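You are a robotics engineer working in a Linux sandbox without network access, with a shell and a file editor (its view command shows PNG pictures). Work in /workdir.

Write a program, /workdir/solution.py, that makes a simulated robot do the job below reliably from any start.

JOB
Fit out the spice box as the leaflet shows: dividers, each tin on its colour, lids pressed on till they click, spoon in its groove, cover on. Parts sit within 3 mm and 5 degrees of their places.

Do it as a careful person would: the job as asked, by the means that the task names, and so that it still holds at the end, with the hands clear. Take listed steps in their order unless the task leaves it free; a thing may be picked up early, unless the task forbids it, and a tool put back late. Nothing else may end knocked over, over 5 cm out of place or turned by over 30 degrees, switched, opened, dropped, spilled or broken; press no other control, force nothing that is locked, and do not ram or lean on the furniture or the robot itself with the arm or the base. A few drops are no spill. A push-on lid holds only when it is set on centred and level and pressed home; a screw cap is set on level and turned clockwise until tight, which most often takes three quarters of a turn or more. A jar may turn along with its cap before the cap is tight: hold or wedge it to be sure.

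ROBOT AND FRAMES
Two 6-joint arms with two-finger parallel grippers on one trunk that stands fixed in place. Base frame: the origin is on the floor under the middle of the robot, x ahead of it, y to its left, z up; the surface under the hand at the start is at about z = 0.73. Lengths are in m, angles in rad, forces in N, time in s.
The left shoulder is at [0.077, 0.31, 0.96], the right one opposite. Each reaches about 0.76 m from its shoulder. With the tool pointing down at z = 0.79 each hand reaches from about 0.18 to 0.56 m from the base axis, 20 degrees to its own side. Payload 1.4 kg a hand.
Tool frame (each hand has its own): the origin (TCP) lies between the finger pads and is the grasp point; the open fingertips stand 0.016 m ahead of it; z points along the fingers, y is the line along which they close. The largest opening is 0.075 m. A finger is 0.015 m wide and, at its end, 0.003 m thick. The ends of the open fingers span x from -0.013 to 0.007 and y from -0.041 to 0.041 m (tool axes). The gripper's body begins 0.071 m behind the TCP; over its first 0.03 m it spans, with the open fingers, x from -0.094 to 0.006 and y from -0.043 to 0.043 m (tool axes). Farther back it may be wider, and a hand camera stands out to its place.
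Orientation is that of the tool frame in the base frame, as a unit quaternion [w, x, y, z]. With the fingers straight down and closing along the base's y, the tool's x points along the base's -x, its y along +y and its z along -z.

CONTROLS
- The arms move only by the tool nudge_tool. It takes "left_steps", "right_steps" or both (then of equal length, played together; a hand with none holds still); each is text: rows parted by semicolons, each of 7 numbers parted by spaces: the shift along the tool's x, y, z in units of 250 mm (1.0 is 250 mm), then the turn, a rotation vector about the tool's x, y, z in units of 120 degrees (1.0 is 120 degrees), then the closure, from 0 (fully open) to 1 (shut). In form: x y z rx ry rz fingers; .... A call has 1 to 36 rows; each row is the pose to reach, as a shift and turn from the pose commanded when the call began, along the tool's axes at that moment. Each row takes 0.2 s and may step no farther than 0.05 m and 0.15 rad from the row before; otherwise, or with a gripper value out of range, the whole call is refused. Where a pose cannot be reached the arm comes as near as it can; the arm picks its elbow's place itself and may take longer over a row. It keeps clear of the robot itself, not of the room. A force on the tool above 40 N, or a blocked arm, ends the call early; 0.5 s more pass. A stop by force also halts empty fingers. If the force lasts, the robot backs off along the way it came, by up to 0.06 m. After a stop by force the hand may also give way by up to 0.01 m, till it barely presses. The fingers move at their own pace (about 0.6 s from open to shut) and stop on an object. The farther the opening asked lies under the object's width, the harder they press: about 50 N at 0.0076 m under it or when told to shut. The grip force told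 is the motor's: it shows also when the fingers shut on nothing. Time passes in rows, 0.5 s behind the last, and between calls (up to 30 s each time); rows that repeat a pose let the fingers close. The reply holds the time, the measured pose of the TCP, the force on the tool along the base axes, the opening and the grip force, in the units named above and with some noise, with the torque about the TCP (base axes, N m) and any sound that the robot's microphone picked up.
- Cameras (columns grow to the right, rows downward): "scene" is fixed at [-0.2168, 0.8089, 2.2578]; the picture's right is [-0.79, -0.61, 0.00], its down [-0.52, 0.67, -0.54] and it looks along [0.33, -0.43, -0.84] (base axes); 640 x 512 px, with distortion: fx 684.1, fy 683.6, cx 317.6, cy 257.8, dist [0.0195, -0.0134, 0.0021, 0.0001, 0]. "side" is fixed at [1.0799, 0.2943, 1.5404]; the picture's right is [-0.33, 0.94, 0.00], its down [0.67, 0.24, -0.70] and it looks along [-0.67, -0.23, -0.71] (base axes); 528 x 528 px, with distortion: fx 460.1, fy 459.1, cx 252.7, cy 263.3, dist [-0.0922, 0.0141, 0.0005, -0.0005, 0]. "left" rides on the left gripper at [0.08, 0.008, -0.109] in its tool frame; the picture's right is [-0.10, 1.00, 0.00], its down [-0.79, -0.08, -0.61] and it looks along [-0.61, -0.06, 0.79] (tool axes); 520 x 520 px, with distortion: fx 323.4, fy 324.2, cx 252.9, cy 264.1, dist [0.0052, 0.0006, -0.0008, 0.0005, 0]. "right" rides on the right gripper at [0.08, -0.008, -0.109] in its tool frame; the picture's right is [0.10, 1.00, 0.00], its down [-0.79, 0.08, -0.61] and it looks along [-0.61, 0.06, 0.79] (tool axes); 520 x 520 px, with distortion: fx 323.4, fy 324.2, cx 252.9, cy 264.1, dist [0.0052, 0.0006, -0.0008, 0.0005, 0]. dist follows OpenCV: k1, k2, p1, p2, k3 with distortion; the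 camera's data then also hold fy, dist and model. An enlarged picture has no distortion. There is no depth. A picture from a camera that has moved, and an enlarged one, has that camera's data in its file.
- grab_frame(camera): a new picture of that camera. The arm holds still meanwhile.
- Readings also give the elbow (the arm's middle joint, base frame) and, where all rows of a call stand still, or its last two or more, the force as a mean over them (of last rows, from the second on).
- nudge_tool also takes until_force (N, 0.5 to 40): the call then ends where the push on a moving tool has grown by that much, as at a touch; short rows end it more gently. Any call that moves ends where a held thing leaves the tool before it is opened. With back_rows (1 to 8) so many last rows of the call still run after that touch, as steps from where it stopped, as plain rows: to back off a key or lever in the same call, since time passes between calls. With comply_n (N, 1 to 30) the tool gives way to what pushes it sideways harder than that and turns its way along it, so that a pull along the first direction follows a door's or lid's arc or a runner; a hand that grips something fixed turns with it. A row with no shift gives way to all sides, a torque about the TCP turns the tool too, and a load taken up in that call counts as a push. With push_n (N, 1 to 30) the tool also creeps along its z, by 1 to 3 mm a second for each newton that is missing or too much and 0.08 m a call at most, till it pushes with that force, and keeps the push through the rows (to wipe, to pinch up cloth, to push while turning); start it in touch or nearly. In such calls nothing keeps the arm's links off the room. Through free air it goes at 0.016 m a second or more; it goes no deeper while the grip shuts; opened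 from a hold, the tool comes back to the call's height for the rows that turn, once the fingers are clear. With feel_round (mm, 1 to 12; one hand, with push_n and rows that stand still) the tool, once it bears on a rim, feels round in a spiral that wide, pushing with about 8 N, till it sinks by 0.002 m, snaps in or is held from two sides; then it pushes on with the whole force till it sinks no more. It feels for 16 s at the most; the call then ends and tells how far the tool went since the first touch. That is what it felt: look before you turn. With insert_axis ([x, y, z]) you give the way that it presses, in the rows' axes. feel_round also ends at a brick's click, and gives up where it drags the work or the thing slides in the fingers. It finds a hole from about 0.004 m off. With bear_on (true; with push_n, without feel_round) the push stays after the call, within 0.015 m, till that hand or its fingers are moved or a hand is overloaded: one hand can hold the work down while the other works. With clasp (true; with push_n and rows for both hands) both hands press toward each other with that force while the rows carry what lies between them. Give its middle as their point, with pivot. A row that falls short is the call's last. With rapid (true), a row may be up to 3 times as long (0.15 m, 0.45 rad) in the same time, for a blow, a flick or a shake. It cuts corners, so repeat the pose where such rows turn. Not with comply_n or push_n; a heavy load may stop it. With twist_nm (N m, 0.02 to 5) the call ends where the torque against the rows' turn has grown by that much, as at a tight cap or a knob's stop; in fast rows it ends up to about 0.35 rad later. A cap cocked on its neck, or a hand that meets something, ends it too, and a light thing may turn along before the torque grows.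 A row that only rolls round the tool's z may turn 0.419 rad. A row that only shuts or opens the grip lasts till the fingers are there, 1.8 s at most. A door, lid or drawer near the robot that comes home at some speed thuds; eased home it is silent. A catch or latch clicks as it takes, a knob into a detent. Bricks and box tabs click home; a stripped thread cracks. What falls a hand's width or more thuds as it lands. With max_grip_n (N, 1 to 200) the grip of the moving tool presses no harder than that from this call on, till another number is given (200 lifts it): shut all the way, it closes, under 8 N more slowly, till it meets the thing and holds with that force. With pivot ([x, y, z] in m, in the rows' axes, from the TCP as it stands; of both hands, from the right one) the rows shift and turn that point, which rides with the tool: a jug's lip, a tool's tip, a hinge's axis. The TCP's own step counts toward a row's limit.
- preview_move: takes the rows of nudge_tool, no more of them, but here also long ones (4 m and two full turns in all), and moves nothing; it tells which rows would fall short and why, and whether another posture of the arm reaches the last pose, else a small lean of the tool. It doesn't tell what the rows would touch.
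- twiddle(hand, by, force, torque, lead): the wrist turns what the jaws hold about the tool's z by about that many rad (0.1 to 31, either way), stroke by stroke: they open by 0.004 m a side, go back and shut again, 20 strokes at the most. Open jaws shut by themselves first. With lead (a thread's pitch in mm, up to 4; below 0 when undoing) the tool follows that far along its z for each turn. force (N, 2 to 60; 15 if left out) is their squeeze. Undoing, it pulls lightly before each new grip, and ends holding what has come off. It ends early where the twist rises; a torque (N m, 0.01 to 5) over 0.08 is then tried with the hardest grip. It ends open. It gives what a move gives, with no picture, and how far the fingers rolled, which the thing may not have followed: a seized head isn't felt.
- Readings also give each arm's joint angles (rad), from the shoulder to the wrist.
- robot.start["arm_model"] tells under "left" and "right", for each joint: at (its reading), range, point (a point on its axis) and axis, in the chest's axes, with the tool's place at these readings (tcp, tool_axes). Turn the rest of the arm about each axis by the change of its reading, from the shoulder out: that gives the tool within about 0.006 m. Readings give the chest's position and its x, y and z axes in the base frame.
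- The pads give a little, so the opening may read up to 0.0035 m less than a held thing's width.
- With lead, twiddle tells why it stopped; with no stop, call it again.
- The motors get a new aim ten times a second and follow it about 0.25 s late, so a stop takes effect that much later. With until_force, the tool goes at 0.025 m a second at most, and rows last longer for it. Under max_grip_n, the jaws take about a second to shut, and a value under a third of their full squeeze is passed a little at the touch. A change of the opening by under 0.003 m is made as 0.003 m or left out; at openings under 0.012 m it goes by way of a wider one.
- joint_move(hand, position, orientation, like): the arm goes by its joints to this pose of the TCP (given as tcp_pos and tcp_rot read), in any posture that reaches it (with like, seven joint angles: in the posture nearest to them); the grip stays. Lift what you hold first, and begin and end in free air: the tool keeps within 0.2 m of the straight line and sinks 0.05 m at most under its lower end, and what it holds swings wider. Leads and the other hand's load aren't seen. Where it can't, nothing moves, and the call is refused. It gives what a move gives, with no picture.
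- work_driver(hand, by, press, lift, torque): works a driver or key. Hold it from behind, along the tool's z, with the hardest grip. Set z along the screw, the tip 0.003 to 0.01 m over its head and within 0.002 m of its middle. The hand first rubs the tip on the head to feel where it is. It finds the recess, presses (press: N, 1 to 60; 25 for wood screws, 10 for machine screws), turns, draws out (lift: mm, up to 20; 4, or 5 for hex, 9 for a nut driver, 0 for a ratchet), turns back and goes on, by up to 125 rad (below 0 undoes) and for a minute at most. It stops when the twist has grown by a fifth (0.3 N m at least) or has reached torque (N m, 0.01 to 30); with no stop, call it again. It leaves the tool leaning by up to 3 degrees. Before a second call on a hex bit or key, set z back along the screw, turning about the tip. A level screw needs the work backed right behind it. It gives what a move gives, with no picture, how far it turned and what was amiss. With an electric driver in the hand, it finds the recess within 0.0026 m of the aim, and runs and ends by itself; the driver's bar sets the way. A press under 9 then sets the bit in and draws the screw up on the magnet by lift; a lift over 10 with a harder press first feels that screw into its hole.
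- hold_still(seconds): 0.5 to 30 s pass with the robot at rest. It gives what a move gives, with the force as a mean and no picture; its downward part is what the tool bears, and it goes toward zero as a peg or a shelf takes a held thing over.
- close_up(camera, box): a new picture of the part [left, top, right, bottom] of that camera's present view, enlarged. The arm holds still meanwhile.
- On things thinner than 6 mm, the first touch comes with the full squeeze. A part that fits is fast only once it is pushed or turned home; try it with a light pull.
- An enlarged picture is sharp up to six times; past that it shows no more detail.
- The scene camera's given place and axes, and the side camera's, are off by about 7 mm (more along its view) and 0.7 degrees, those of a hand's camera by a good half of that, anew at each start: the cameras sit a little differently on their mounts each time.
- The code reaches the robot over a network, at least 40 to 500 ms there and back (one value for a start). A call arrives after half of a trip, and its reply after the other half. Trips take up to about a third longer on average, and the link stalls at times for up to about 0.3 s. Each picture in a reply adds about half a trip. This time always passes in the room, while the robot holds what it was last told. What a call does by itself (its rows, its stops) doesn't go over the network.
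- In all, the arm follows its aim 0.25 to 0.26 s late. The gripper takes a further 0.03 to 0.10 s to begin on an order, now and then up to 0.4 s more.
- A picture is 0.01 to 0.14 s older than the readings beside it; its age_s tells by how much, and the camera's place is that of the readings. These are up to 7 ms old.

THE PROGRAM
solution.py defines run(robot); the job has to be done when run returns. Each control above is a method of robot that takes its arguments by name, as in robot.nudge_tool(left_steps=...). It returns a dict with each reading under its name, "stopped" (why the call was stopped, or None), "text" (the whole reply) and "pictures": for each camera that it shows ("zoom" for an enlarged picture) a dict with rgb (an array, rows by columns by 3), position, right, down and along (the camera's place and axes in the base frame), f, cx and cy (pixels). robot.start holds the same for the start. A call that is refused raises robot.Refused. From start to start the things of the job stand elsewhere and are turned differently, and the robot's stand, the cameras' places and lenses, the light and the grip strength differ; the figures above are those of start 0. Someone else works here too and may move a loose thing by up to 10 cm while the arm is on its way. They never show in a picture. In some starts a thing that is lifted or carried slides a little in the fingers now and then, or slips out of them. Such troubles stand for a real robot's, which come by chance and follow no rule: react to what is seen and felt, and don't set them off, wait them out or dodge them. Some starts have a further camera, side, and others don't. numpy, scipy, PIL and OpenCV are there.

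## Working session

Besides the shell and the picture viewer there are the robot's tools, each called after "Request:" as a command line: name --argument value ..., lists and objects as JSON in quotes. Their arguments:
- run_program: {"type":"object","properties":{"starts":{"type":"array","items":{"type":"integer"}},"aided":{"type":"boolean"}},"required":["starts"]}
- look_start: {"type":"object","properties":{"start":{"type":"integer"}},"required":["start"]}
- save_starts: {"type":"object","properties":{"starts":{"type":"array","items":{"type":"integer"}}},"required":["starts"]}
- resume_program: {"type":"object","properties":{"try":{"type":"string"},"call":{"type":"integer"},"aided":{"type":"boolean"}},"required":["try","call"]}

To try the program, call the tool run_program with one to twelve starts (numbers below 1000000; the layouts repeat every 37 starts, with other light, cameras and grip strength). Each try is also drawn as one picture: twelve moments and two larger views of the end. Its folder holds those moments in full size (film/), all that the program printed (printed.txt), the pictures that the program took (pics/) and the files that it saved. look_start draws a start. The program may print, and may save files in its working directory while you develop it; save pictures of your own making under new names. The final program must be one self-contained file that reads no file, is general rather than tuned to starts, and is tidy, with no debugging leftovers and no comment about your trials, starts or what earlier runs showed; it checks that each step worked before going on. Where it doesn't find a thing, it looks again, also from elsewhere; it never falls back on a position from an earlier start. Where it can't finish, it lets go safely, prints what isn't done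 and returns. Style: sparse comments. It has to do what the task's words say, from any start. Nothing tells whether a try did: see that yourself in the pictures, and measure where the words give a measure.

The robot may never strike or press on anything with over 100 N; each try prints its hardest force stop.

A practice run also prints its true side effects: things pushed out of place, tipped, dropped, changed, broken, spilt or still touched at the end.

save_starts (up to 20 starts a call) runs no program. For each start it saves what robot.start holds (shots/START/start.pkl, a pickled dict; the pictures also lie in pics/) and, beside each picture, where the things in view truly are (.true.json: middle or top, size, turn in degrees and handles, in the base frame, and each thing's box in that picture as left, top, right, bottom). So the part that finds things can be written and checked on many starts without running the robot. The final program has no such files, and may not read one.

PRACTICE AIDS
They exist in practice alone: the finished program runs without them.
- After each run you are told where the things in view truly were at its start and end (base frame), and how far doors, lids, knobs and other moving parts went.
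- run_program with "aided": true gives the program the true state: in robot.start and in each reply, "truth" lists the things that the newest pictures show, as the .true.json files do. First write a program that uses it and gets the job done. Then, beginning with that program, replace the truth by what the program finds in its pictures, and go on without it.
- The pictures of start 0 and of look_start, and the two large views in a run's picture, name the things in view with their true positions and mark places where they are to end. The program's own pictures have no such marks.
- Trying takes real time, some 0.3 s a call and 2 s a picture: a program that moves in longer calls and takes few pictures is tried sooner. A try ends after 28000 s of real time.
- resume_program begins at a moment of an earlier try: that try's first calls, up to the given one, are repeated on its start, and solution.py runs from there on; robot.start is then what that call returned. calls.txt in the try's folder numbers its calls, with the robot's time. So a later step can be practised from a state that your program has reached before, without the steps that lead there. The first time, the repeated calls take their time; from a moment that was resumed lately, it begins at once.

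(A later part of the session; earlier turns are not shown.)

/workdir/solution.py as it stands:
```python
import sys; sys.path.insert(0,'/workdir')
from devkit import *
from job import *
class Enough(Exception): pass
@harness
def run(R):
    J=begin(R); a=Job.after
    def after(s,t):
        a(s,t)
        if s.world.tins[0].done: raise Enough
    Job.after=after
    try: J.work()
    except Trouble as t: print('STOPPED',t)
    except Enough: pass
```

```bash
cd /workdir && cat build.py && wc -l src/*.py && cat tmp/v049.py
```

```text
import re
HEAD='''"""Fit out the spice box: dividers, tins, lids, spoon and cover.

Things are found by their colours and then placed exactly by fitting their edges in the hand cameras' pictures.
One hand carries each part while the other one's camera watches it go into the box.
"""
'''
PARTS=[('core','Geometry and pictures'),('kin','Kinematics'),('fit','Fitting shapes to pictures'),('tones','Colours'),('shapes','Shapes'),
 ('find','Seeking things'),('hunt','Seeking things that have fallen'),('things','The things on the table'),('arm','Moving an arm'),('calib','Calibration'),('plan0','Poses to look from'),('grasps','Grasps'),('job','The job'),('main',None)]
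out=HEAD
for k,(name,title) in enumerate(PARTS):
    lines=[l for l in open(f'/workdir/src/{name}.py').read().split('\n') if not l.rstrip().endswith('#dev')]
    text='\n'.join(lines).strip('\n')+'\n'
    if k==0:
        i=text.index('\nUP ='); out+=text[:i]+f'\n# {title}\n'+text[i:]
    else:
        out+='\n\n'+(f'# {title}\n\n' if title else '')+text
out=re.sub(r'\n{4,}','\n\n\n',out)
assert '#dev' not in out and 'note(' not in out and 'self.said' not in out
compile(out,'solution.py','exec'); open('/workdir/final.py','w').write(out); print(out.count('\n'),'lines; longest',max(map(len,out.split('\n'))))
   286 src/arm.py
    57 src/calib.py
   150 src/core.py
   107 src/find.py
   217 src/fit.py
   188 src/grasps.py
   108 src/hunt.py
   866 src/job.py
    80 src/kin.py
    14 src/main.py
    51 src/plan0.py
   190 src/shapes.py
   266 src/things.py
    53 src/tones.py
  2633 total
import numpy as np
D={
82:((538,116,-85),[(591,60),(586,120),(579,180),(532,57),(527,115),(521,175)],(478,110,-85),(537,117)),
85:((522,79,-83),[(577,26),(572,86),(562,145),None,(511,79),(503,138)],(462,73,-83),(521,80)),
87:((491,130,160),[(419,104),(476,84),(532,63),(441,162),(497,143),(553,121)],(513,186,160),(493,131)),
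92:((529,118,-2),[None,(532,167),(471,169),(590,102),(530,105),(468,108)],(527,57,-2),(529,117)),
97:((499,80,88),[(452,143),(450,81),(450,21),(511,139),(510,80),(508,19)],(560,78,88),(499,79)),
78:((484,146,-81),[(543,95),(534,152),(524,212),(483,86),(472,143),(464,203)],(424,135,-81),(483,146)),
99:((355,135,-90),[(403,77),(403,136),(403,196),(342,77),(343,137),(343,194)],(295,136,-90),(354,136)),
101:((477,140,-90),[(525,81),(526,140),(526,200),(466,80),(464,140),(466,200)],(417,140,-90),(476,141)),
106:((508,171,4),[(565,223),(506,218),(445,214),(569,163),(510,159),(450,155)],(514,109,5),(508,170)),
103:((448,150,-94),[(493,86),(498,147),(502,207),(431,92),(436,152),(441,212)],(387,156,-95),(447,151)),
105:((419,202,-177),[(362,152),(422,153),(483,157),(358,210),(419,213),(479,218)],(418,263,-179),(420,203)),
86:((423,184,-173),[(368,130),(430,137),(488,144),(360,189),(423,196),(481,204)],(415,244,-173),(423,185)),
}
S=[(60,30),(0,30),(-60,30),(60,-30),(0,-30),(-60,-30)]
for k,(b,t,s,c) in D.items():
    a=np.radians(b[2]);R=np.array([[np.cos(a),-np.sin(a)],[np.sin(a),np.cos(a)]])
    P=lambda p:np.array(b[:2])+R@(np.array(p)+[0,18.25])
    print(k,[None if q is None else round(float(np.linalg.norm(P(p)-q)),1) for p,q in zip(S,t)],'spoon',round(float(np.linalg.norm(P((0,-79))-s[:2])),1),s[2]-b[2],'cover',round(float(np.hypot(c[0]-b[0],c[1]-b[1])),1))
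```

```bash
cd /workdir && cp -r src src_v8 && ./py build.py && cp final.py solution.py && cp final.py tmp/final_v2.py && grep -n "#" final.py | head -60
```

```text
2590 lines; longest 134
17:# Geometry and pictures
160:# Kinematics
242:# Fitting shapes to pictures
461:# Colours
463:# Log colour of each material: red less green, blue less green, green less the table's; then their spreads.
516:# Shapes
707:# Seeking things
816:# Seeking things that have fallen
925:# The things on the table
935:# For each kind of thing that is not round: the turns at which to seek its pattern, and the poses that look alike in it.
1191:# Moving an arm
1196:# Errors of an arm: six joint zeros, the give of four joints under load, and the place and tilt of its foot.
1199:# How far each joint may rest from its aim, held by friction.
1202:# The plate that carries the arms, as the motors keep clear of it and as the cameras see it.
1205:# How far each joint gives under a torque, per N m.
1476:# Calibration
1534:# Poses to look from
1539:# Places for the camera that watches the box, each with its cost.
1587:# Grasps
1612:# Grasps at the very end of the spoon's handle.
1774:# The job
1779:# The upward force that the motors' friction shows when the hand has come down through free air.
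1781:# How far over its seat a thing that is down may seem to be.
1784:# How far the box may be from where a picture should have it: the spread, and the range to search.
1789:# The same for a thing in the pinch, from where it last lay there.
1819:    # Looking round
1899:    # Moving about
1939:    # Planning
2041:    # Taking and leaving
2207:    # Watching the work in the box
2329:    # Setting things in
2499:    # The job
```

```bash
cd /workdir && sed -n 1,440p src/job.py
```

```text
from calib import *  #dev
from grasps import *  #dev
from plan0 import *  #dev
from devkit import mm, note, snap  #dev

SAFE = TABLE + 0.17
RELAY = 1.2
RIM = 0.007
# The upward force that the motors' friction shows when the hand has come down through free air.
FRICTION = 2.5
# How far over its seat a thing that is down may seem to be.
SEATED = {"divider": 0.002, "tin": 0.004, "lid": 0.0025, "spoon": 0.0045}
FINE = (0.002, 0.0012, 0.0008)
# How far the box may be from where a picture should have it: the spread, and the range to search.
ELSEWHERE = [0.01, 0.01, 0.004, 0.012, 0.012, 0.05], [0.01, 0.01, 0, 0, 0, 0.05]
NUDGED = [0.004, 0.004, 0.0004, 0.003, 0.003, 0.03], [0.006, 0.006, 0, 0, 0, 0.04]
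ASKEW = [0.01, 0.01, 0.01, 0.01, 0.01, 0.02], [0.012, 0.012, 0, 0, 0, 0.02]
STEADY = [0.001, 0.001, 0.0015, 0.003, 0.003, 0.003], [0.003, 0.003, 0.003, 0, 0, 0]
# The same for a thing in the pinch, from where it last lay there.
FIRM = {"divider": ([0.0004, 0.0003, 0.0004, 0.004, 0.03, 0.003], [0.001, 0, 0.001, 0, 0.06, 0]),
        "spoon": ([0.001, 0.0003, 0.001, 0.2, 0.06, 0.003], [0.003, 0, 0.0018, 0, 0.08, 0])}
SWIVELLED = [0.0004, 0.0003, 0.0004, 0.004, 0.1, 0.003], [0, 0, 0, 0, 0.25, 0]
LOOSE = [0.004, 0.0006, 0.004, 0.006, 0.06, 0.005], [0.003, 0, 0.0048, 0, 0.08, 0]
ROLLED = [0.004, 0.0006, 0.002, 0.2, 0.06, 0.005], [0.008, 0, 0.003, 0, 0.08, 0]


def aloft(T):
    """T, moved up to the safe height and out from the robot's plate."""
    return frame(np.maximum(T[:3, 3], [0.25, -1, SAFE]), T[:3, :3])


def seated(X, gap=0.0055):
    """Whether the cover, at this pose from its seat, is down over the box's lip all round."""
    return apply(X, np.insert(oblong(-0.099, 0.099, -0.088, 0.088), 2, 0, 1))[:, 2].max() < gap


class Job:
    def __init__(self, robot):
        self.link = Link(robot)
        self.arms = [Arm(self.link, name) for name in ("left", "right")]
        self.world = World()
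        self.clutter = self.trip = None
        for thing in self.world.parts:
            thing.grasps = grasps_for(thing)

    def other(self, arm):
        return self.arms[arm is self.arms[0]]

    # Looking round

    def survey(self):
        """Look over the table with both hands, learn the arms' errors from the box, and find the things."""
        world, views, sightings = self.world, [], []

        def look(arm):
            view = arm.look()
            views.append(view)
            fit = sight_box(view)
            if fit:
                sightings.append((view, inv(view.T) @ fit.T, fit.info))
            return view

        def adjust():
            if not sightings:
                raise Trouble("the box was not found")
            view, seen, _ = max(sightings, key=lambda s: s[2][2, 2])
            T = view.T @ seen
            world.box.put(calibrate(self.arms, sightings, flat(*T[:2, 3], TABLE + FLOOR, yaw_of(T)))[0])
            for view in views:
                view.arm.place(view)

        def tour(arm, poses):
            seen = []
            for T in poses:
                try:
                    arm.move(T, rest=3)
                    seen.append(look(arm))
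                except Trouble:
                    arm.slide(UP * 0.02)
                    arm.sync()
            return seen

        for arm in self.arms:
            find_mount(arm, [look(arm)])
        with contextlib.suppress(Trouble):
            self.arms[1].move(park_pose(self.arms[1]))
        for arm in self.arms:
            arm.closure = 1.0
            tour(arm, [survey_pose(arm, *pose) for pose in SURVEY[arm.name]])
            adjust()
            arm.closure = 0.0
            find_mount(arm, tour(arm, calibration_poses(arm, world.box.T[:3, 3], 4)))
            self.park(arm)
        adjust()
        world.find_room(views)
        plan = Plan(views)
        for thing in [world.cover, world.rack, *sorted(world.tins, key=lambda t: t.colour == "black"),
                      *world.lids, world.spoon]:
            world.locate(thing, plan)
        note("survey", [f"{t.name[:3]}{t.sure * 100:.0f}" for t in world.things if hasattr(t, "sure")])  #dev
        self.clutter = plan.clutter()
        for thing in world.others():
            if thing.kind in ("tin", "lid"):
                self.clutter = self.clutter[np.linalg.norm(self.clutter - thing.T[:2, 3], axis=1) > 0.047]

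    def find(self, thing):
        """Look for a thing anew: first round where it was last, then all over the table."""
        world, views = self.world, []
        centres = SEARCH if thing.last is None else [thing.last[:2, 3], *SEARCH]
        for k, centre in enumerate(np.insert(centres, 2, TABLE + (0.06 if thing is world.cover else 0.015), 1)):
            arm = self.nearest_arm(centre)
            arm.closure, arm.skew, pair = 1.0, np.eye(4), []
            self.park(self.other(arm))
            for T in lookouts(world, arm, centre):
                self.travel(arm, T)
                pair.append(arm.look())
            views += pair
            near = k == 0 and thing.last is not None
            area = np.repeat(centre[:2], 2) + [-0.14, 0.14, -0.14, 0.14] if near else AREA
            sure = world.locate(thing, Plan(views, area)) if pair and thing.pattern else 0
            world.tried, first = [], sure  #dev
            if pair and thing in world.parts and (near or sure < 0.4):
                sure = world.hunt(thing, pair, centre) or sure * (sure > 0.3)
                self.hunted(thing, pair, centre)  #dev
            note(" find", thing.name, k, len(views), "%.2f %.2f" % (first, sure), thing.astray, "c", self.link.robot.count())  #dev
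            if sure:
                return world.review(thing, pair)
            thing.put(None)
        thing.tries += 8
        raise Trouble(f"the {thing.name} was not found")

    def hunted(self, thing, views, centre):  #dev
        import pickle  #dev
        for score, worth, gap, T, fits in self.world.tried: note("   guess %.2f %.2f gap %.0f" % (score, worth, gap * 1e3), (T[:3, 3] - UP * TABLE) * 1e3, "tilt %.0f" % np.degrees(np.arccos(T[2, 2])), *["%.2f/%d" % (f.support, f.count) for f in fits])  #dev
        if self.world.tried: snap(self, max(self.world.tried, key=lambda t: t[1])[4])  #dev
        pickle.dump((self.link.robot.count(), self.world.things.index(thing), centre, thing.last, [(v.T, v.tool, v.opening, v.blocked.astype(bool)) for v in views], [t.T for t in self.world.things]), open("hunt.pkl", "ab"))  #dev

    # Moving about

    def park(self, arm):
        """Take an arm out of the way; what it holds stays upright."""
        arm.skew, T = np.eye(4), park_pose(arm)
        if arm.holding:
            now = arm.true(arm.aim)
            turn = np.arctan2(*(T[:2, 3] - arm.chain.base)[::-1]) - np.arctan2(*(now[:2, 3] - arm.chain.base)[::-1])
            T = arm.nearest(frame(T[:3, 3] + [0.03, 0, -0.05], rot(UP * turn) @ now[:3, :3]))
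        if np.linalg.norm(arm.true(arm.aim)[:3, 3] - T[:3, 3]) > 0.02:
            self.travel(arm, T)

    def watch(self, trip):
        """Have the idle arm look at the box from its own side."""
        arm = self.other(trip.arm)
        eyes, picky = WATCH[arm.name], trip.thing.kind == "divider"
        eye = min(eyes, key=lambda eye: eyes[eye] + (blindness(self.world, arm, trip, eye) if picky else 0))
        if picky: note("  watch", list(eyes).index(eye), trip.why); trip.why = ""  #dev
        T = watch_pose(arm, eye, trip.box.T[:3, 3])
        if np.linalg.norm(untwist(inv(arm.true(arm.aim)) @ T)) > 0.08:
            arm.closure, arm.skew = 0.0, np.eye(4)
            self.travel(arm, T)

    def travel(self, arm, T):
        """To T by way of the safe height, round the leaflet."""
        start = arm.true(arm.aim)
        path = arm.route(start, T)
        if np.linalg.norm(T[:2, 3] - start[:2, 3]) > 0.04 or np.linalg.norm(untwist(inv(start) @ T)[3:]) > 0.3:
            A, B = (arm.nearest(aloft(P)) for P in (start, T))
            level = arm.route(A, B)
            for pull in (0.0, 0.04, 0.08, 0.12, 0.16):
                bow = np.sin(np.pi * np.arange(1, len(level)) / len(level)) ** 0.5
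                path = [arm.nearest(aloft(flat(-pull * b, 0) @ P)) for b, P in zip(bow, level[:-1])] + [B]
                if min(self.world.headroom(P) for P in path) > min(0.015, *map(self.world.headroom, (A, B))) - 0.002:
                    break
            path = arm.route(start, A) + path + arm.route(B, T)
        arm.follow(path + [T] * 2)
        arm.sync()
        if np.linalg.norm(arm.pose()[:3, 3] - T[:3, 3]) > 0.025:
            raise Trouble(f"the {arm.name} arm does not get to its place")

    # Planning

    def efforts(self, thing, T, tight, before=(None, None)):
        return [efforts(self.world, arm, thing, thing.grasps, T, tight, b) for arm, b in zip(self.arms, before)]

    def cheapest(self, thing, picks, places, care=1.0):
        return min((Trip(arm, thing, thing.grasps, a, b, care) for arm, a, b in zip(self.arms, picks, places)),
                   key=lambda t: t.cost)

    def nearest_arm(self, point):
        return min((arm for arm in self.arms if not arm.holding), key=lambda a: np.linalg.norm(a.chain.base - point[:2]))

    def plan(self, thing, errand=None):
        """The next trip: to the thing's seat or its errand, or to a spot on the table from where that is easier."""
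        world, box = self.world, self.world.box
        inside = thing.kind != "cover" and np.linalg.norm(world.offset(thing)[:3, 3]) < 0.009
        aside = np.clip(world.offset(thing)[1, 3], -0.0025, 0.0025) if inside and thing is world.spoon else 0
        picks = self.efforts(thing, thing.T @ flat(0, -aside), inside)
        places = self.efforts(thing, box.T @ thing.seat, True)
        if errand:
            places = [[best_stroke(world, arm, errand, g.T)[:2] if g in RAKES else (np.inf, None) for g in thing.grasps]
                      for arm in self.arms]
        trip = self.cheapest(thing, picks, picks if inside else places)
        if thing.astray and thing.kind in ("tin", "lid") and thing.T[2, 2] < 0.9:
            righting = self.righting(thing)
            if righting.cost + RELAY < trip.cost:
                return righting
        trip.final, trip.inside, trip.errand, total = True, inside, errand, trip.cost
        if total > RELAY + 0.2 and thing.kind != "divider" and not inside:
            for spot in self.spots(thing):
                rest = RELAY + self.cheapest(thing, self.efforts(thing, spot, False, places), places).cost
                if rest < total:
                    first = self.cheapest(thing, picks, self.efforts(thing, spot, True, picks), 0.4)
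                    if first.cost + rest < total:
                        trip, total = first, first.cost + rest
        far = not np.isfinite(total) or trip.grasp.lean > 0.6 and thing.faults > 2
        if thing.kind == "lid" and far and not (inside or thing.astray or world.spoon.done) and thing.T[0, 3] > 0.45:
            if world.spoon.T is None:
                self.find(world.spoon)
            with contextlib.suppress(Trouble):
                return self.plan(world.spoon, thing)
        if not np.isfinite(trip.cost):
            world.lose(world.rack if thing in world.rack.riders else thing)
            raise Trouble(f"the {thing.name} is out of reach")
        turn = yaw_of(inv(box.T @ thing.seat) @ trip.target)
        if len(thing.symmetry) < 3:
            turn = min(thing.symmetry, key=lambda yaw: abs(wrap(yaw - turn)))
        trip.box, trip.seat = box, thing.seat @ flat(0, 0, 0, turn)
        return trip

    def early_trip(self):
        """The trip that fetches a lid from behind the box while the hand still fits over the box, if one is needed."""
        world, filled = self.world, self.world.filled()
        for lid in world.lids:
            if lid.T is None and lid.last is not None and lid.faults < 4:
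                self.find(lid)
            if lid.T is not None and lid.T[0, 3] > world.box.T[0, 3] and lid.faults < 4:
                picks = self.efforts(lid, lid.T, False)
                later = [efforts(filled, arm, lid, lid.grasps, lid.T, False) for arm in self.arms]
                if self.cheapest(lid, picks, picks).cost + 10 < self.cheapest(lid, later, later).cost:
                    trips = [self.cheapest(lid, picks, self.efforts(lid, spot, True, picks)) for spot in self.spots(lid)]
                    trip = min(trips, key=lambda trip: trip.cost, default=None)
                    if trip and np.isfinite(trip.cost):
                        return trip
        return None

    def righting(self, thing):
        """The trip that stands a toppled thing up again on the table."""
        grasps, trips = righting_grasps(thing), []
        for arm in self.arms:
            picks = efforts(self.world, arm, thing, grasps, thing.T, False)
            trips += [Trip(arm, thing, grasps, picks, efforts(self.world, arm, thing, grasps, spot, True, picks))
                      for spot in self.spots(thing) or [flat(*thing.T[:2, 3], TABLE)]]
        return min(trips, key=lambda trip: trip.cost)

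    def spots(self, thing):
        """Free places on the table where a thing can be put down, handy for both arms."""
        world = self.world
        xy = lattice((0.2, -0.25), (0.55, 0.45), 0.01)
        xy = xy[cKDTree(self.clutter).query(xy)[0] > thing.radius + 0.01]
        gap = world.distance(np.column_stack([xy, np.full(len(xy), TABLE + 0.004)]), world.others(thing))
        xy, chosen = xy[gap > thing.radius + 0.02], []
        for wish in ((0.33, 0.02), (0.38, -0.06), (0.33, 0.12), (0.42, 0.0)) if len(xy) else ():
            p = xy[np.argmin(np.linalg.norm(xy - wish, axis=1))]
            if all(np.linalg.norm(p - c) > 0.02 for c in chosen):
                chosen.append(p)
        return [flat(*p, TABLE, yaw) for p in chosen for yaw in (turns(6) if len(thing.symmetry) < 3 else [0])]

    def pair_lids(self):
        """Give each tin the lid that is easiest to bring to it."""
        world = self.world
        seats = [tin.seat @ flat(0, 0, NECK) for tin in world.tins]
        places = [self.efforts(world.lids[0], world.box.T @ seat, True) for seat in seats]
        costs = np.zeros((len(seats), len(seats)))
        for i, lid in enumerate(world.lids):
            if lid.T is not None:
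                picks = self.efforts(lid, lid.T, False)
                costs[i] = [min(self.cheapest(lid, picks, p).cost, 4) for p in places]
        for lid, k in zip(world.lids, linear_sum_assignment(costs)[1]):
            lid.tin, lid.seat, lid.name = world.tins[k], seats[k], f"lid of the {world.tins[k].name}"
        world.parts[9:15] = sorted(world.lids, key=lambda lid: 1 if lid.T is None else lid.T[0, 3])

    # Taking and leaving

    def sight(self, trip, within, views=()):
        """Place anew the thing that the hand is about to take; returns the tool's pose for the grasp."""
        world, thing = self.world, trip.thing
        view, turn = trip.arm.look(), inv(thing.stand(thing.T)) @ trip.source
        if thing in world.rack.riders and within > 0.01:
            fit = world.fit(world.rack, world.rack.T, view, 0.02)
            note(" rack %.2f/%d" % (fit.support, fit.count), mm(untwist(inv(world.rack.T) @ fit.T)))  #dev
            if fit.support < 0.5:
                raise Missing(world.rack)
            world.rack.put(fit.T)
        if thing.kind == "divider":
            fit = Fit([view], thing.shape, thing.T, [0.002, 0.001, 0.0005, 0.003, 0.002, 0.005],
                      world.around(thing, thing.T), [0.003, 0.002, 0, 0, 0, 0], (0.002, 0.001))
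        elif views:
            fit = world.fit(thing, thing.T, view, 0.018)
            note(" one %.2f/%d" % (fit.support, fit.count), mm(untwist(inv(thing.T) @ fit.T)))  #dev
            fit = Fit([view, *views], thing.shape, upright(fit.T, True), [0.01, 0.01, 0.01, 0.2, 0.2, 0.1],
                      world.around(thing, thing.T), [0.01, 0, 0.013, 0, 0.27, 0])
        else:
            fit = world.fit(thing, thing.T, view, within)
        note(" seen %.2f/%d" % (fit.support, fit.count), mm(untwist(inv(thing.T) @ fit.T)), "z %.1f" % ((fit.T[2, 3] - TABLE) * 1e3), "c", self.link.robot.count())  #dev
        snap(self, [fit])  #dev
        if fit.support > (0.3 if thing.kind == "divider" else 0.4):
            thing.put(fit.T)
        elif within > 0.01 or fit.sought > 25:
            raise Missing(world.rack if thing in world.rack.riders else thing)
        trip.source = thing.stand(thing.T) @ turn
        return trip.source @ trip.grasp.T

    def side_views(self, arm, T):
        """Pictures from both sides of the tool's pose T, which tell how high a thing lies."""
        views = []
        for side in (0.05, -0.05):
            P = raised(T @ flat(0, side), 0.03)
            points, room = hand_points(0.02)
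            if arm.reaches(P) and self.world.clearance(apply(P, points), room) > 0.01:
                self.travel(arm, P) if not views else arm.move(P, 0.02, 3)
                views.append(arm.look())
        return views

    def opening(self, trip, T):
        """The opening that leaves the fingers the most room, both to the thing and to what stands around."""
        def room(opening):
            P, margin = hand_points(round(opening, 4))
            outside = self.world.clearance(apply(T, P), margin, trip.thing) + 0.0015
            return min(outside, (opening - trip.grasp.width) / 2) + 0.05 * opening
        return max(np.linspace(trip.grasp.wide, trip.grasp.loose, 4), key=room)

    def reach(self, trip):
        """Bring the fingers down to the thing after a look from above; returns the pose that they aim at."""
        arm, T, mate = trip.arm, trip.source @ trip.grasp.T, self.other(trip.arm)
        if min(np.linalg.norm(mate.pose()[:2, 3] - P[:2, 3]) for P in (T, trip.target)) < 0.27 or mate.pose()[2, 3] < 0.96:
            self.park(mate)
        height = max(0.03, TABLE + 0.075 - T[2, 3])
        arm.closure, arm.skew = 1 - self.opening(trip, T) / OPEN, np.eye(4)
        over = arm.nearest(raised(T, height))
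        views = self.side_views(arm, over) if trip.thing.kind == "spoon" and not trip.inside else []
        arm.move(over, 0.02, 3) if views else self.travel(arm, over)
        T = self.sight(trip, 0.012, views)
        arm.descend(raised(T, 0.002 if trip.thing.kind == "spoon" else -0.002), height - 0.006)
        return T

    def approach(self, trip):
        """Bring the fingers exactly to their place at the thing; returns that pose and by how much they miss it."""
        arm, spoon = trip.arm, trip.thing.kind == "spoon"
        self.reach(trip)
        T = self.sight(trip, 0.004)
        note(" down", "%.1f" % ((arm.pose() - T)[2, 3] * 1e3), arm.reading("wrist_force"))  #dev
        push = arm.reading("wrist_force")[2] - FRICTION
        if push > 2:
            high = apply(arm.pose(), TIP)[2] > max(apply(T, TIP)[2] + 0.003 + 0.002 * spoon, TABLE + 0.008)
            if high and push > (5.5 if spoon else 12):
                raise Trouble(f"a finger stands on something beside the {trip.thing.name}")
            arm.slide(UP * (0.004 + push / 2000), 0.002)
        n = self.link.robot.count()  #dev
        miss = arm.trim(T, [0, 0, 0.01], 0.0013, np.inf if push > 2 or spoon else 0.0015)
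        note(" trim", self.link.robot.count() - n, mm(miss))  #dev
        if spoon:
            self.feel_down(trip, T)
            miss[2] = (trip.source @ trip.grasp.T - arm.pose())[2, 3]
        return T, miss

    def feel_down(self, trip, T):
        """Lower the fingertips round the spoon's handle, till they meet what it lies on."""
        arm = trip.arm
        for _ in range(12):
            over = (arm.pose() - T)[2, 3]
            touch = arm.reading("wrist_force")[2] > (9 if over > 0.001 else 5.5)
            note("  feel %.1f" % (over * 1e3), arm.reading("wrist_force"))  #dev
            if touch or over < (-0.009 if trip.thing.faults else -0.004):
                break
            arm.slide(-UP * 0.0018, 0.002)
        if over < 0.005 and (trip.inside or (apply(T, TIP) - apply(trip.grasp.T, TIP))[2] < TABLE + 0.005):
            trip.source = raised(trip.source, over)

    def draw(self, arm, thing, hold):
        """Draw a thing nearer over the table, with the shut fingers or with what they hold."""
        cost, T, legs = best_stroke(self.world, arm, thing, hold)
        note(" draw", thing.name, arm.name, "cost %.2f" % cost, "r %.3f" % arm.span(thing.T), None if legs is None else legs[-1] * 1e3)  #dev
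        if not np.isfinite(cost):
            raise Trouble(f"the {thing.name} cannot be drawn nearer")
        trip = Trip(arm, thing, [Grasp(inv(thing.T) @ T)], [(cost, thing.T)], [(0, frame(legs[-1]) @ thing.T)])
        self.trip = self.trip or trip
        tip = apply(self.reach(trip), TIP)
        def peek(tag):  #dev
            if thing.kind != "lid": return  #dev
            view = arm.look(); fit = self.world.fit(thing, thing.T, view, 0.025)  #dev
            sp = Fit([view], self.world.spoon.shape, arm.pose() @ inv(hold), [1e-5] * 6); snap(self, [sp, fit])  #dev
            note("  peek", tag, "%.2f" % fit.support, "lid in spoon frame", (hold @ inv(arm.pose()) @ fit.T)[:3, 3] * 1e3, "moved", mm(untwist(inv(T0) @ fit.T)), "c", self.link.robot.count())  #dev
        T0 = thing.T; peek("down")  #dev
        start, lead, way = arm.true(arm.aim), np.zeros(3), unit(legs[-1])
        for k, shift in enumerate([*legs, *[legs[-1]] * 3]):
            arm.move(frame(shift + lead) @ start, 0.003, 0)
            miss = tip + shift - apply(arm.pose(), TIP)
            note("   miss", miss * 1e3, arm.reading("wrist_force"))  #dev
            if k >= len(legs) - 1 and miss @ way < 0.003:
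                break
            lead += 0.7 * np.clip(miss, [-0.012, -0.012, -0.004], [0.012, 0.012, 0.004])
        thing.put(frame(legs[-1] * .85) @ thing.T); peek("end"); thing.put(T0)  #dev
        arm.move(frame(-0.005 * way) @ arm.pose(), rest=1)
        arm.move(raised(arm.pose(), 0.05), 0.008)
        thing.put(frame(legs[-1] - 0.008 * way) @ thing.T)
        self.world.lose(thing)

    def draw_box(self):
        """Draw the box a little nearer if it stands at the end of the arms' reach."""
        world, box = self.world, self.world.box
        places = [self.efforts(d, box.T @ d.seat, True) for d in world.dividers]
        if max(self.cheapest(d, p, p).cost for d, p in zip(world.dividers, places)) > 4:
            self.draw(self.nearest_arm(box.T[:3, 3]), box, np.eye(4))

    def rake(self, trip):
        """Rake a lid that lies out of reach nearer with the spoon, and put the spoon down again."""
        lid, trip.errand, trip.faults = trip.errand, None, 3
        lid.faults = 0
        fits = np.isfinite(best_stroke(self.world, trip.arm, lid, inv(trip.held))[0])
        self.draw(trip.arm, lid, inv(trip.held) if fits else trip.grasp.T)
        self.shed(trip)

    def pick(self, trip):
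        world, arm, thing, grasp = self.world, trip.arm, trip.thing, trip.grasp
        T, miss = self.approach(trip)
        if np.hypot(*miss[:2]) > 0.005 or miss[2] < -0.008:
            raise Trouble(f"the fingers do not get to the {thing.name}")
        trip.held = inv(arm.pose()) @ trip.source
        trip.held[1, 3] = 0
        arm.grip(0)
        note(" grip", arm.reading("opening"), arm.reading("grip_force"))  #dev
        if abs(arm.reading("opening") + 0.001 - grasp.width) > 0.0035:
            arm.grip(self.opening(trip, T))
            raise Missing(world.rack if thing in world.rack.riders else thing)
        world.take(thing)
        arm.holding = max(grasp.width - 0.005, 0.0015)
        if not trip.inside:
            arm.slide(UP * 0.02, 0.005)

    def let_go(self, trip):
        arm, T = trip.arm, trip.arm.pose()
```

```bash
cd /workdir && sed -n 440,866p src/job.py; cat src/main.py
```

```text
        arm, T = trip.arm, trip.arm.pose()
        trip.thing.put(T @ trip.held)
        arm.holding = 0
        arm.grip(self.opening(trip, T))
        arm.slide(UP * max(0.035, TABLE + 0.095 - T[2, 3]), 0.006)
        arm.sync()

    def put_down(self, trip):
        arm, thing = trip.arm, trip.thing
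        goal, arm.skew = trip.target @ inv(trip.held), np.eye(4)
        try:
            self.travel(arm, arm.nearest(raised(goal, 0.055)))
            arm.descend(raised(goal, -0.004), 0.03)
        except Trouble:
            self.world.mishaps += [goal] * 3
            raise
        self.let_go(trip)
        thing.put(flat(*thing.T[:2, 3], TABLE, yaw_of(thing.T)))

    def shed(self, trip):
        """Put the held thing down on the table, where it was taken if there is no better spot."""
        ways = [(efforts(self.world, trip.arm, trip.thing, [trip.grasp], spot, True)[0]) for spot in self.spots(trip.thing)]
        trip.target = min(ways + [(9, trip.source)], key=lambda way: way[0])[1]
        self.put_down(trip)

    # Watching the work in the box

    def overview(self, trip):
        """A picture of the box from the hand that watches."""
        arm = trip.arm
        view = self.other(arm).zoom(apply(self.world.box.T, lattice((-0.105, -0.11, -0.01), (0.105, 0.075, 0.06), 0.1)))
        for part in gripper_parts(arm.reading("opening")):
            view.block(apply(arm.pose(), part), 0.005)
        return view

    def see_box(self, trip, view, sigma, search):
        """The box's pose according to this view."""
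        world, box = self.world, self.world.box
        fixed = [divider for divider in world.dividers if divider.done]
        scene = world.scene(box, *fixed)
        if trip.arm.holding:
            scene.append((trip.thing.shape, trip.arm.pose() @ trip.held))
        shape = Group([(box.shape, np.eye(4))] + [(divider.shape, divider.seat) for divider in fixed])
        fit = Fit([view], shape, box.T, sigma, scene, search)
        self.said += " %.2f/%d " % (fit.support, fit.count) + mm(untwist(inv(box.T) @ fit.T))  #dev
        self.debug.append(fit)  #dev
        if fit.support < 0.3:
            note(self.said); snap(self, self.debug)  #dev
            raise Missing(box)
        return fit.T

    def align(self, view, seen, lasting):
        """Set a view right in which the box was seen at this pose."""
        shift = self.world.box.T @ inv(seen)
        view.T, view.tool = shift @ view.T, shift @ view.tool
        if lasting:
            view.arm.skew = shift @ view.arm.skew

    def views(self, trip, anew=False):
        """A picture from the working hand and one from the other, each set right by the box.

        At first the working hand tells where the box stands; after that the still one tells how it moves.
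        """
        self.said, self.debug = "", []  #dev
        box, own, far = self.world.box, trip.arm.look(), self.overview(trip)
        first, second = (own, far) if anew else (far, own)
        seen = self.see_box(trip, first, *(ELSEWHERE if anew else NUDGED))
        box.put(upright(frame(np.r_[seen[:2, 3], box.T[2, 3]], seen[:3, :3])))
        self.align(first, seen, anew)
        self.align(second, self.see_box(trip, second, *(ASKEW if anew else STEADY)), True)
        trip.views = own, far
        return own, far

    def see_cover(self, trip):
        """The cover's pose from its seat; the box, which it hides, is taken to stand still."""
        arm, cover, view = trip.arm, trip.thing, self.overview(trip)
        T = arm.pose() @ trip.held if arm.holding else cover.T
        fit = max((Fit([view], cover.shape, T, [0.01] * 3 + [0.03] * 3, search=search)
                   for search in ([0.012, 0.012, 0, 0, 0, 0.03], [0.004, 0.004, 0.005, 0.05, 0.05, 0])), key=lambda f: f.count)
        X = inv(self.world.box.T @ trip.seat) @ fit.T
        snap(self, [fit])  #dev
        note("  obs", mm(untwist(X)), "| %.2f/%d" % (fit.support, fit.count), mm(untwist(inv(T) @ fit.T)), "| F", arm.reading("wrist_force")[2], "c", self.link.robot.count())  #dev
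        if fit.support < 0.5:
            raise Missing(cover)
        trip.held, trip.views = inv(arm.pose()) @ fit.T, [view]
        return X

    def observe(self, trip, anew=False):
        """The held thing's pose from its seat."""
        world, thing = self.world, trip.thing
        if thing is world.cover:
            return self.see_cover(trip)
        views = self.views(trip, anew)
        long, fits = len(thing.symmetry) < 3, []
        sigma, search = ROLLED if thing is world.spoon else LOOSE
        guesses = [(0.7 - 4 * abs(slip), slip, sigma, np.multiply(search, wide))
                   for slip, wide in [(0, 1), (0, 3)] + [(x, 2) for x in (0.012, -0.012, 0.024, -0.024, 0.036, -0.036) if long]]
        if long and not anew:
            guesses = [(1.0, 0, *FIRM[thing.kind])] + (guesses if thing is world.spoon else [(0.9, 0, *SWIVELLED)])
        for worth, slip, sigma, search in guesses:
            tool = inv(trip.held @ flat(slip, 0))
            pinch = flat(*apply(tool, [0, 0, 0.007]), np.arctan2(-tool[0, 1], tool[1, 1]))
            fit = Fit(views, thing.shape, views[0].tool @ inv(tool), sigma, world.scene(), search, FINE, 0.03, pinch)
            fits.append((fit.count * worth, fit))
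            if fit.support > (0.65 if long else 0.55):
                break
        fit = max(fits, key=lambda found: found[0])[1]
        if thing is world.spoon:
            fit.T = thing.stand(fit.T)
        trip.held = inv(views[0].tool) @ fit.T
        X = inv(world.box.T @ trip.seat) @ fit.T
        snap(self, self.debug + [fit])  #dev
        note("  obs", mm(untwist(X)), "| %.2f/%d" % (fit.support, fit.count), mm(untwist(trip.grasp.T @ trip.held)), "|" + self.said, "| F", trip.arm.reading("wrist_force")[2], "c", self.link.robot.count())  #dev
        self.record(trip, "obs", X, fit)  #dev
        return X

    def record(self, trip, tag, X, fit):  #dev
        import pickle  #dev
        pickle.dump((tag, self.link.robot.count(), trip.thing.name, trip.arm.name, trip.seat, X, self.world.box.T, fit.support, [(v.T, v.tool) for v in trip.views], {t.name: (inv(self.world.box.T) @ t.T, t.done) for t in self.world.box.load()[1:]}), open("rec.pkl", "ab"))  #dev

    def refit(self, trip, thing):
        """Place anew a thing that stands level in the box."""
        world = self.world
        scene = world.scene(thing, thing.tin)
        if trip.arm.holding:
            scene.append((trip.thing.shape, trip.views[0].tool @ trip.held))
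        fit = Fit(trip.views, thing.shape, thing.T, [0.002, 0.002, 0.0001, 0.001, 0.001, 0.001], scene,
                  [0.003, 0.003, 0, 0, 0, 0], FINE, 0.03)
        if fit.count > 40 and fit.support > 0.45:
            world.stow(thing, frame(np.r_[fit.T[:2, 3], thing.T[2, 3]], thing.T[:3, :3]))
        self.said += " %.2f/%d:%.1f,%.1f" % (fit.support, fit.count, *(world.offset(thing)[:2, 3] * 1000))  #dev

    def check(self, trip):
        """See where the thing has come to rest, and whether the tins still stand in their places."""
        world, thing = self.world, trip.thing
        if thing is world.cover:
            X = self.see_cover(trip)
            thing.done = seated(X, 0.003) and np.hypot(*X[:2, 3]) < 0.012
            world.stow(thing, world.box.T @ trip.seat @ (np.eye(4) if thing.done else X))
            return
        guess = inv(world.box.T) @ thing.T
        views = self.views(trip)
        fit = Fit(views, thing.shape, world.box.T @ guess,
                  [0.005, 0.005, 0.005, 0.03, 0.03, 0.05 if len(thing.symmetry) < 3 else 0.001],
                  world.scene(thing), [0.004, 0.004, 0.004, 0, 0, 0], FINE, 0.03)
        X = inv(world.box.T @ trip.seat) @ fit.T
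        snap(self, self.debug + [fit])  #dev
        note("  rests", mm(untwist(X)), "| %.2f/%d" % (fit.support, fit.count), "|" + self.said, "c", self.link.robot.count())  #dev
        self.record(trip, "rests", X, fit)  #dev
        if fit.support < 0.25:
            raise Missing(thing)
        level = X[2, 3] < SEATED[thing.kind] and tilt_of(X) < 0.06
        thing.fast = thing.fast and X[2, 3] < 0.004
        world.stow(thing, world.box.T @ trip.seat @ (flat(*X[:2, 3], 0, yaw_of(X)) if level else X))
        self.said = "   self/others"  #dev
        if level:
            self.refit(trip, thing)
        thing.done = level and world.placed(thing) and (thing.kind != "lid" or thing.fast)
        for tin in world.tins:
            top = tin.load()[-1]
            if top.done and top is not thing and tin is not thing.tin:
                self.refit(trip, top)
                top.done = np.hypot(*world.offset(top)[:2, 3]) < 0.0024
        note(self.said)  #dev

    # Setting things in

    def hover(self, trip, height):
        if not trip.inside:
            self.travel(trip.arm, trip.arm.nearest(trip.goal(height)))
        self.watch(trip)
        trip.bias = np.zeros(3)
        return self.observe(trip, True)

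    def sway(self, trip, X, rows, sizes):
        """Bring the held thing slowly toward a pose from its seat, while the wrist sways it."""
        arm = trip.arm
        way = untwist(inv(arm.aim) @ arm.order(trip.goal(0, frame(trip.bias) @ X)))
        arm.wiggle([arm.aim @ twist(way * min(1, k / (rows - 4))) for k in range(1, rows + 1)],
                   trip.held[:3, 3], trip.box.T @ trip.seat, sizes)
        return self.observe(trip)

    def lower(self, trip, X, rows=14, sizes=(0.003, 0.003, 0.012)):
        """Sway down to a pose in free air, and learn how far the arm trails."""
        seen = self.sway(trip, X, rows, sizes)
        trip.bias -= [0.7, 0.7, 0.9] * np.clip(seen[:3, 3] - X[:3, 3], -0.006, 0.006)
        trip.bias = np.clip(trip.bias, [-0.008, -0.008, -0.005], 0.008)
        return seen

    def settle(self, trip, X):
        """From X, bring the held thing or the fingertips just over its seat, as near the middle as may be."""
        arm = trip.arm
        for attempt in range(8):
            least = max(-apply(inv(trip.held), FINGER[2:5])[:, 2].min(), 0)
            gap = X[2, 3] - least
            near = np.hypot(*X[:2, 3]) < 0.0011 + 0.00015 * attempt and abs(yaw_of(X)) < 0.04
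            if gap < 0.002 and near or gap > 0.007 and attempt > 1 or attempt == 7:
                break
            if gap < 0.003:
                n = self.link.robot.count()  #dev
                for level in (0.0005, 0.001):
                    arm.trim(trip.goal(least + 0.001), trip.held[:3, 3], level, 0.0008)
                note("   trimmed", self.link.robot.count() - n)  #dev
                X = self.observe(trip)
                continue
            if gap < 0.005:
                arm.slide(UP * (trip.goal(least + 0.006)[2, 3] - arm.true(arm.aim)[2, 3]), 0.003)
            X = self.lower(trip, flat(0, 0, least + 0.0004))
        if gap > 0.004:
            raise Trouble(f"the {trip.thing.name} does not go down onto its seat")

    def set_divider(self, trip):
        """Feel for the slots with the divider's foot, then shake it down."""
        arm, half, bias, stalls = trip.arm, trip.thing.radius, np.zeros(3), 0
        X = self.hover(trip, 0.05)
        if not trip.inside:
            arm.descend(trip.goal(0.031), 0.012)
            X = self.observe(trip)
        for step in range(14):
            target, foot, height = trip.box.T @ trip.seat, trip.held[:3, 3], X[2, 3]
            ends = height + half * X[2, 0] * np.array([-1, 1])
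            if ends.max() < 0.0012 or stalls and height < 0.004:
                return
            if stalls > 1:
                break
            entered = ends.max() < 0.0255 and (abs(X[1, 3]) < 0.003 or height < 0.02)
            if entered:
                way = untwist(inv(arm.aim) @ arm.order(trip.goal(max(height - 0.012, -0.005))))
                arm.wiggle([arm.aim @ twist(way * min(1, k / 9)) for k in range(1, 13)], foot, target, [0.002, 0.002, 0.012])
            else:
                bias -= 0.6 * np.r_[X[:2, 3], yaw_of(X)]
                pitch = np.clip(untwist(X)[4], -0.02, 0.02) * (ends.min() < 0.0265)
                T = trip.goal(0.029 - half * abs(pitch), flat(*bias[:2], 0, bias[2]) @ frame(R=rot([0, pitch, 0])))
                arm.wiggle([arm.order(raised(T, -0.007 * min(1, k / 24))) for k in range(1, 31)],
                           foot, target, [0.0025, 0.005, 0.026])
            X = self.observe(trip)
            stalls += entered and height - X[2, 3] < 0.002
        raise Trouble(f"the {trip.thing.name} does not go into its slots")

    def set_tin(self, trip):
        X = self.hover(trip, 0.06)
        if not trip.inside:
            self.lower(trip, flat(0, 0, 0.036))
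            X = self.lower(trip, flat(0, 0, 0.008), 18)
        self.settle(trip, X)

    def hook(self, trip):
        """Tip the lid a little, so that its low edge finds its way round the tin's neck."""
        arm, tin, seat = trip.arm, trip.thing.tin, trip.box.T @ trip.seat
        inward = np.r_[seat[:2, :2].T @ unit(arm.chain.base - seat[:2, 3]), 0]
        tilt = frame(R=rot(0.07 * np.cross(UP, inward)))
        for attempt in range(5):
            self.refit(trip, tin)
            note("   tin", self.said.split()[-1])  #dev
            over = flat(*(inv(trip.box.T @ trip.seat) @ tin.T)[:2, 3]) @ frame(0.0012 * inward) @ tilt
            arm.move(trip.goal(0.02, over), 0.01, 0)
            self.lower(trip, raised(over, 0.011), 14, (0.004, 0.004, 0))
            X = self.sway(trip, raised(over, 0.003), 28, (0.004, 0.004, 0))
            if X[2, 3] < RIM - 0.0014:
                return
            arm.slide(UP * 0.025)
            self.observe(trip)
        raise Trouble(f"the {trip.thing.name} does not go on")

    def press(self, trip, limit):
        """Press straight down on the held thing until it clicks, then ease off."""
        arm, force = trip.arm, 0
        rest = arm.aim
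        for more in (10, 7, 4, 3, 3, 3, 3, 3):
            arm.send([arm.pressing(rest, trip.held[:3, 3], force + more * k / 6) for k in range(1, 7)])
            force += more
            note("  push", force, arm.reading("wrist_force"), self.link.sounds)  #dev
            if self.clicked() or np.linalg.norm(arm.reading("wrist_force")) > limit:
                break
        arm.send([arm.pressing(rest, trip.held[:3, 3], f) for f in np.linspace(force, 0, 12)])

    def clicked(self):
        return "snap" in self.link.sounds or "click" in self.link.sounds

    def pull(self, trip):
        """Lift the lid a little, and see whether its tin comes along."""
        tin = trip.thing.tin
        self.lower(trip, flat(0, 0, 0.011))
        lid = trip.views[0].tool @ trip.held
        scene = self.world.scene(tin) + [(trip.thing.shape, lid)]
        along, left = (Fit(trip.views, tin.shape, T, [0.002, 0.002, 0.0005, 0.01, 0.01, 0.001], scene,
                           [0.003, 0.003, 0, 0, 0, 0], (0.001, 0.0008), 0.03) for T in (lid @ flat(0, 0, -NECK), tin.T))
        note("   pull %.2f/%d %.2f/%d" % (along.support, along.count, left.support, left.count))  #dev
        return along.support > left.support

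    def set_lid(self, trip):
        lid = trip.thing
        X = self.hover(trip, 0.04)
        self.link.sounds = ""
        if X[2, 3] > RIM - 0.0014 and not lid.fast:
            self.hook(trip)
        for limit in () if lid.fast else (28, 32):
            if not self.clicked():
                self.sway(trip, flat(0, 0, 0.001), 16, (0.004, 0.004, 0))
                self.press(trip, limit)
        lid.fast = lid.fast or self.clicked() or self.pull(trip)
        if not lid.fast:
            raise Trouble(f"the {lid.name} does not click")
        self.settle(trip, self.observe(trip))

    def set_spoon(self, trip):
        X = self.hover(trip, 0.06)
        if not trip.inside:
            self.lower(trip, flat(0, 0, 0.026))
            X = self.lower(trip, flat(0, 0, 0.012))
        self.settle(trip, X)

    def set_cover(self, trip):
        """Hook one corner of the cover over the box's lip, draw it against the lip, and let the rest down."""
        arm, box = trip.arm, self.world.box
        if np.linalg.norm(arm.pose()[:2, 3] - box.T[:2, 3]) < 0.15:
            self.park(arm)
        self.watch(trip)
        self.said, self.debug = "", []  #dev
        view = self.overview(trip)
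        self.align(view, self.see_box(trip, view, ASKEW[0], ASKEW[1]), True)
        self.hover(trip, 0.06)
        self.see_box(trip, trip.views[0], [0.001] * 3 + [0.002] * 3, None)
        note("  box", self.said)  #dev
        for corner in np.array([[1, 1, 0], [-1, 1, 0]] * 2) @ trip.seat[:3, :3]:
            tilt = frame(R=rot(0.06 * np.cross(UP, corner)))
            for height in (0.042, 0.026):
                self.lower(trip, frame(0.003 * corner + UP * height) @ tilt)
            for height in (0.0085, 0.005, 0.002):
                X = self.sway(trip, frame(0.003 * corner + UP * height) @ tilt, 14, (0.002, 0.002, 0.008))
                if apply(X, corner * [0.0995, 0.08775, 0])[2] < 0.0045:
                    break
            self.sway(trip, frame(-0.006 * corner + UP * height) @ tilt, 14, (0.002, 0.002, 0.012))
            X = self.sway(trip, frame(-0.005 * corner + UP * 0.001), 30, (0.002, 0.002, 0.015))
            if not seated(X):
                X = self.sway(trip, frame(-0.002 * corner - UP * 0.001), 20, (0.004, 0.004, 0.02))
            if seated(X):
                return
            arm.slide(UP * 0.03)
            self.observe(trip)
        raise Trouble("the cover does not go on")

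    # The job

    def step(self, thing):
        """One trip with a thing, or the rest of it."""
        world = self.world
        for lost in (world.box, world.rack if thing in world.rack.riders else thing):
            if lost.T is None and not (lost is thing and self.holding()):
                self.find(lost)
        if not self.holding():
            self.trip = None
            self.trip = trip = thing is world.dividers[0] and self.early_trip() or self.plan(thing)
            note(trip.thing.name, trip.arm.name, "inside" if trip.inside else "rake" if trip.errand else "final" if trip.final else "relay", "cost %.2f lean %.0f" % (trip.cost, np.degrees(trip.grasp.lean)), "bend %.2f %.2f" % tuple(trip.arm.chain.bend(trip.arm.posture(T @ trip.grasp.T)) for T in (trip.source, trip.target)), "t", self.link.last["t"], "call", self.link.robot.count())  #dev
            self.pick(trip)
        trip, thing = self.trip, self.trip.thing
        if trip.errand:
            return self.rake(trip)
        if not trip.final:
            return self.shed(trip) if trip.faults else self.put_down(trip)
        if trip.faults > 2 and not (trip.inside or thing.fast or thing.kind == "divider"):
            return self.shed(trip)
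        getattr(self, "set_" + thing.kind)(trip)
        self.let_go(trip)
        self.check(trip)

    def holding(self):
        return any(arm.holding for arm in self.arms)

    def recover(self, trouble):
        """Draw the working hand back after something has gone wrong."""
        trip = self.trip
        if isinstance(trouble, Missing):
            self.world.lose(trouble.thing)
        if trip is None:
            return
        arm = trip.arm
        trip.faults += 1
        trip.thing.faults += 1
        if not arm.holding:
            self.world.mishaps.append(trip.source @ trip.grasp.T)
        if arm.holding and arm.reading("opening") < arm.holding:
            trip.thing.put(arm.pose() @ trip.held)
            self.world.lose(trip.thing)
            arm.holding = 0
        for _ in range(4) if not trip.inside or not arm.holding else ():
            try:
                arm.slide(UP * np.clip(TABLE + 0.13 - arm.pose()[2, 3], 0.002, 0.1), 0.005)
                return arm.sync()
            except Trouble:
                continue

    def leave(self):
        """Set down whatever is still held, and take both hands clear."""
        if self.holding():
            with contextlib.suppress(Trouble):
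                self.shed(self.trip)
        for arm in self.arms:
            with contextlib.suppress(Trouble):
                self.park(arm)

    def work(self):
        world = self.world
        try:
            if world.box.tries: raise StopIteration  #dev
            world.box.tries = 1  #dev
            self.draw_box()
        except StopIteration: pass  #dev
        except Trouble as trouble:
            self.recover(trouble)
        while world.todo():
            thing = world.todo()[0]
            if self.holding():
                thing = self.trip.thing
            if thing.kind == "lid" and thing.tin is None:
                self.pair_lids()
            thing.tries += 1
            if thing.tries > 24:
                raise Trouble(f"the {thing.name} could not be put in its place")
            try:
                self.step(thing)
            except Trouble as trouble:
                note("TROUBLE", trouble, "c", self.link.robot.count())  #dev
                self.recover(trouble)
                if thing.kind == "lid" and self.trip is None:
                    world.parts[9:15] = sorted(world.parts[9:15], key=lambda lid: lid is thing)
            self.after(thing)  #dev
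from job import *  #dev


def run(robot):
    job = Job(robot)
    try:
        job.survey()
        job.work()
    except Exception as trouble:
        print(f"Stopped: {trouble}.")
    finally:
        job.leave()
    left = [thing.name for thing in job.world.todo()]
    print("Not done: " + ", ".join(left) + "." if left else "The spice box is fitted out and covered.")
```

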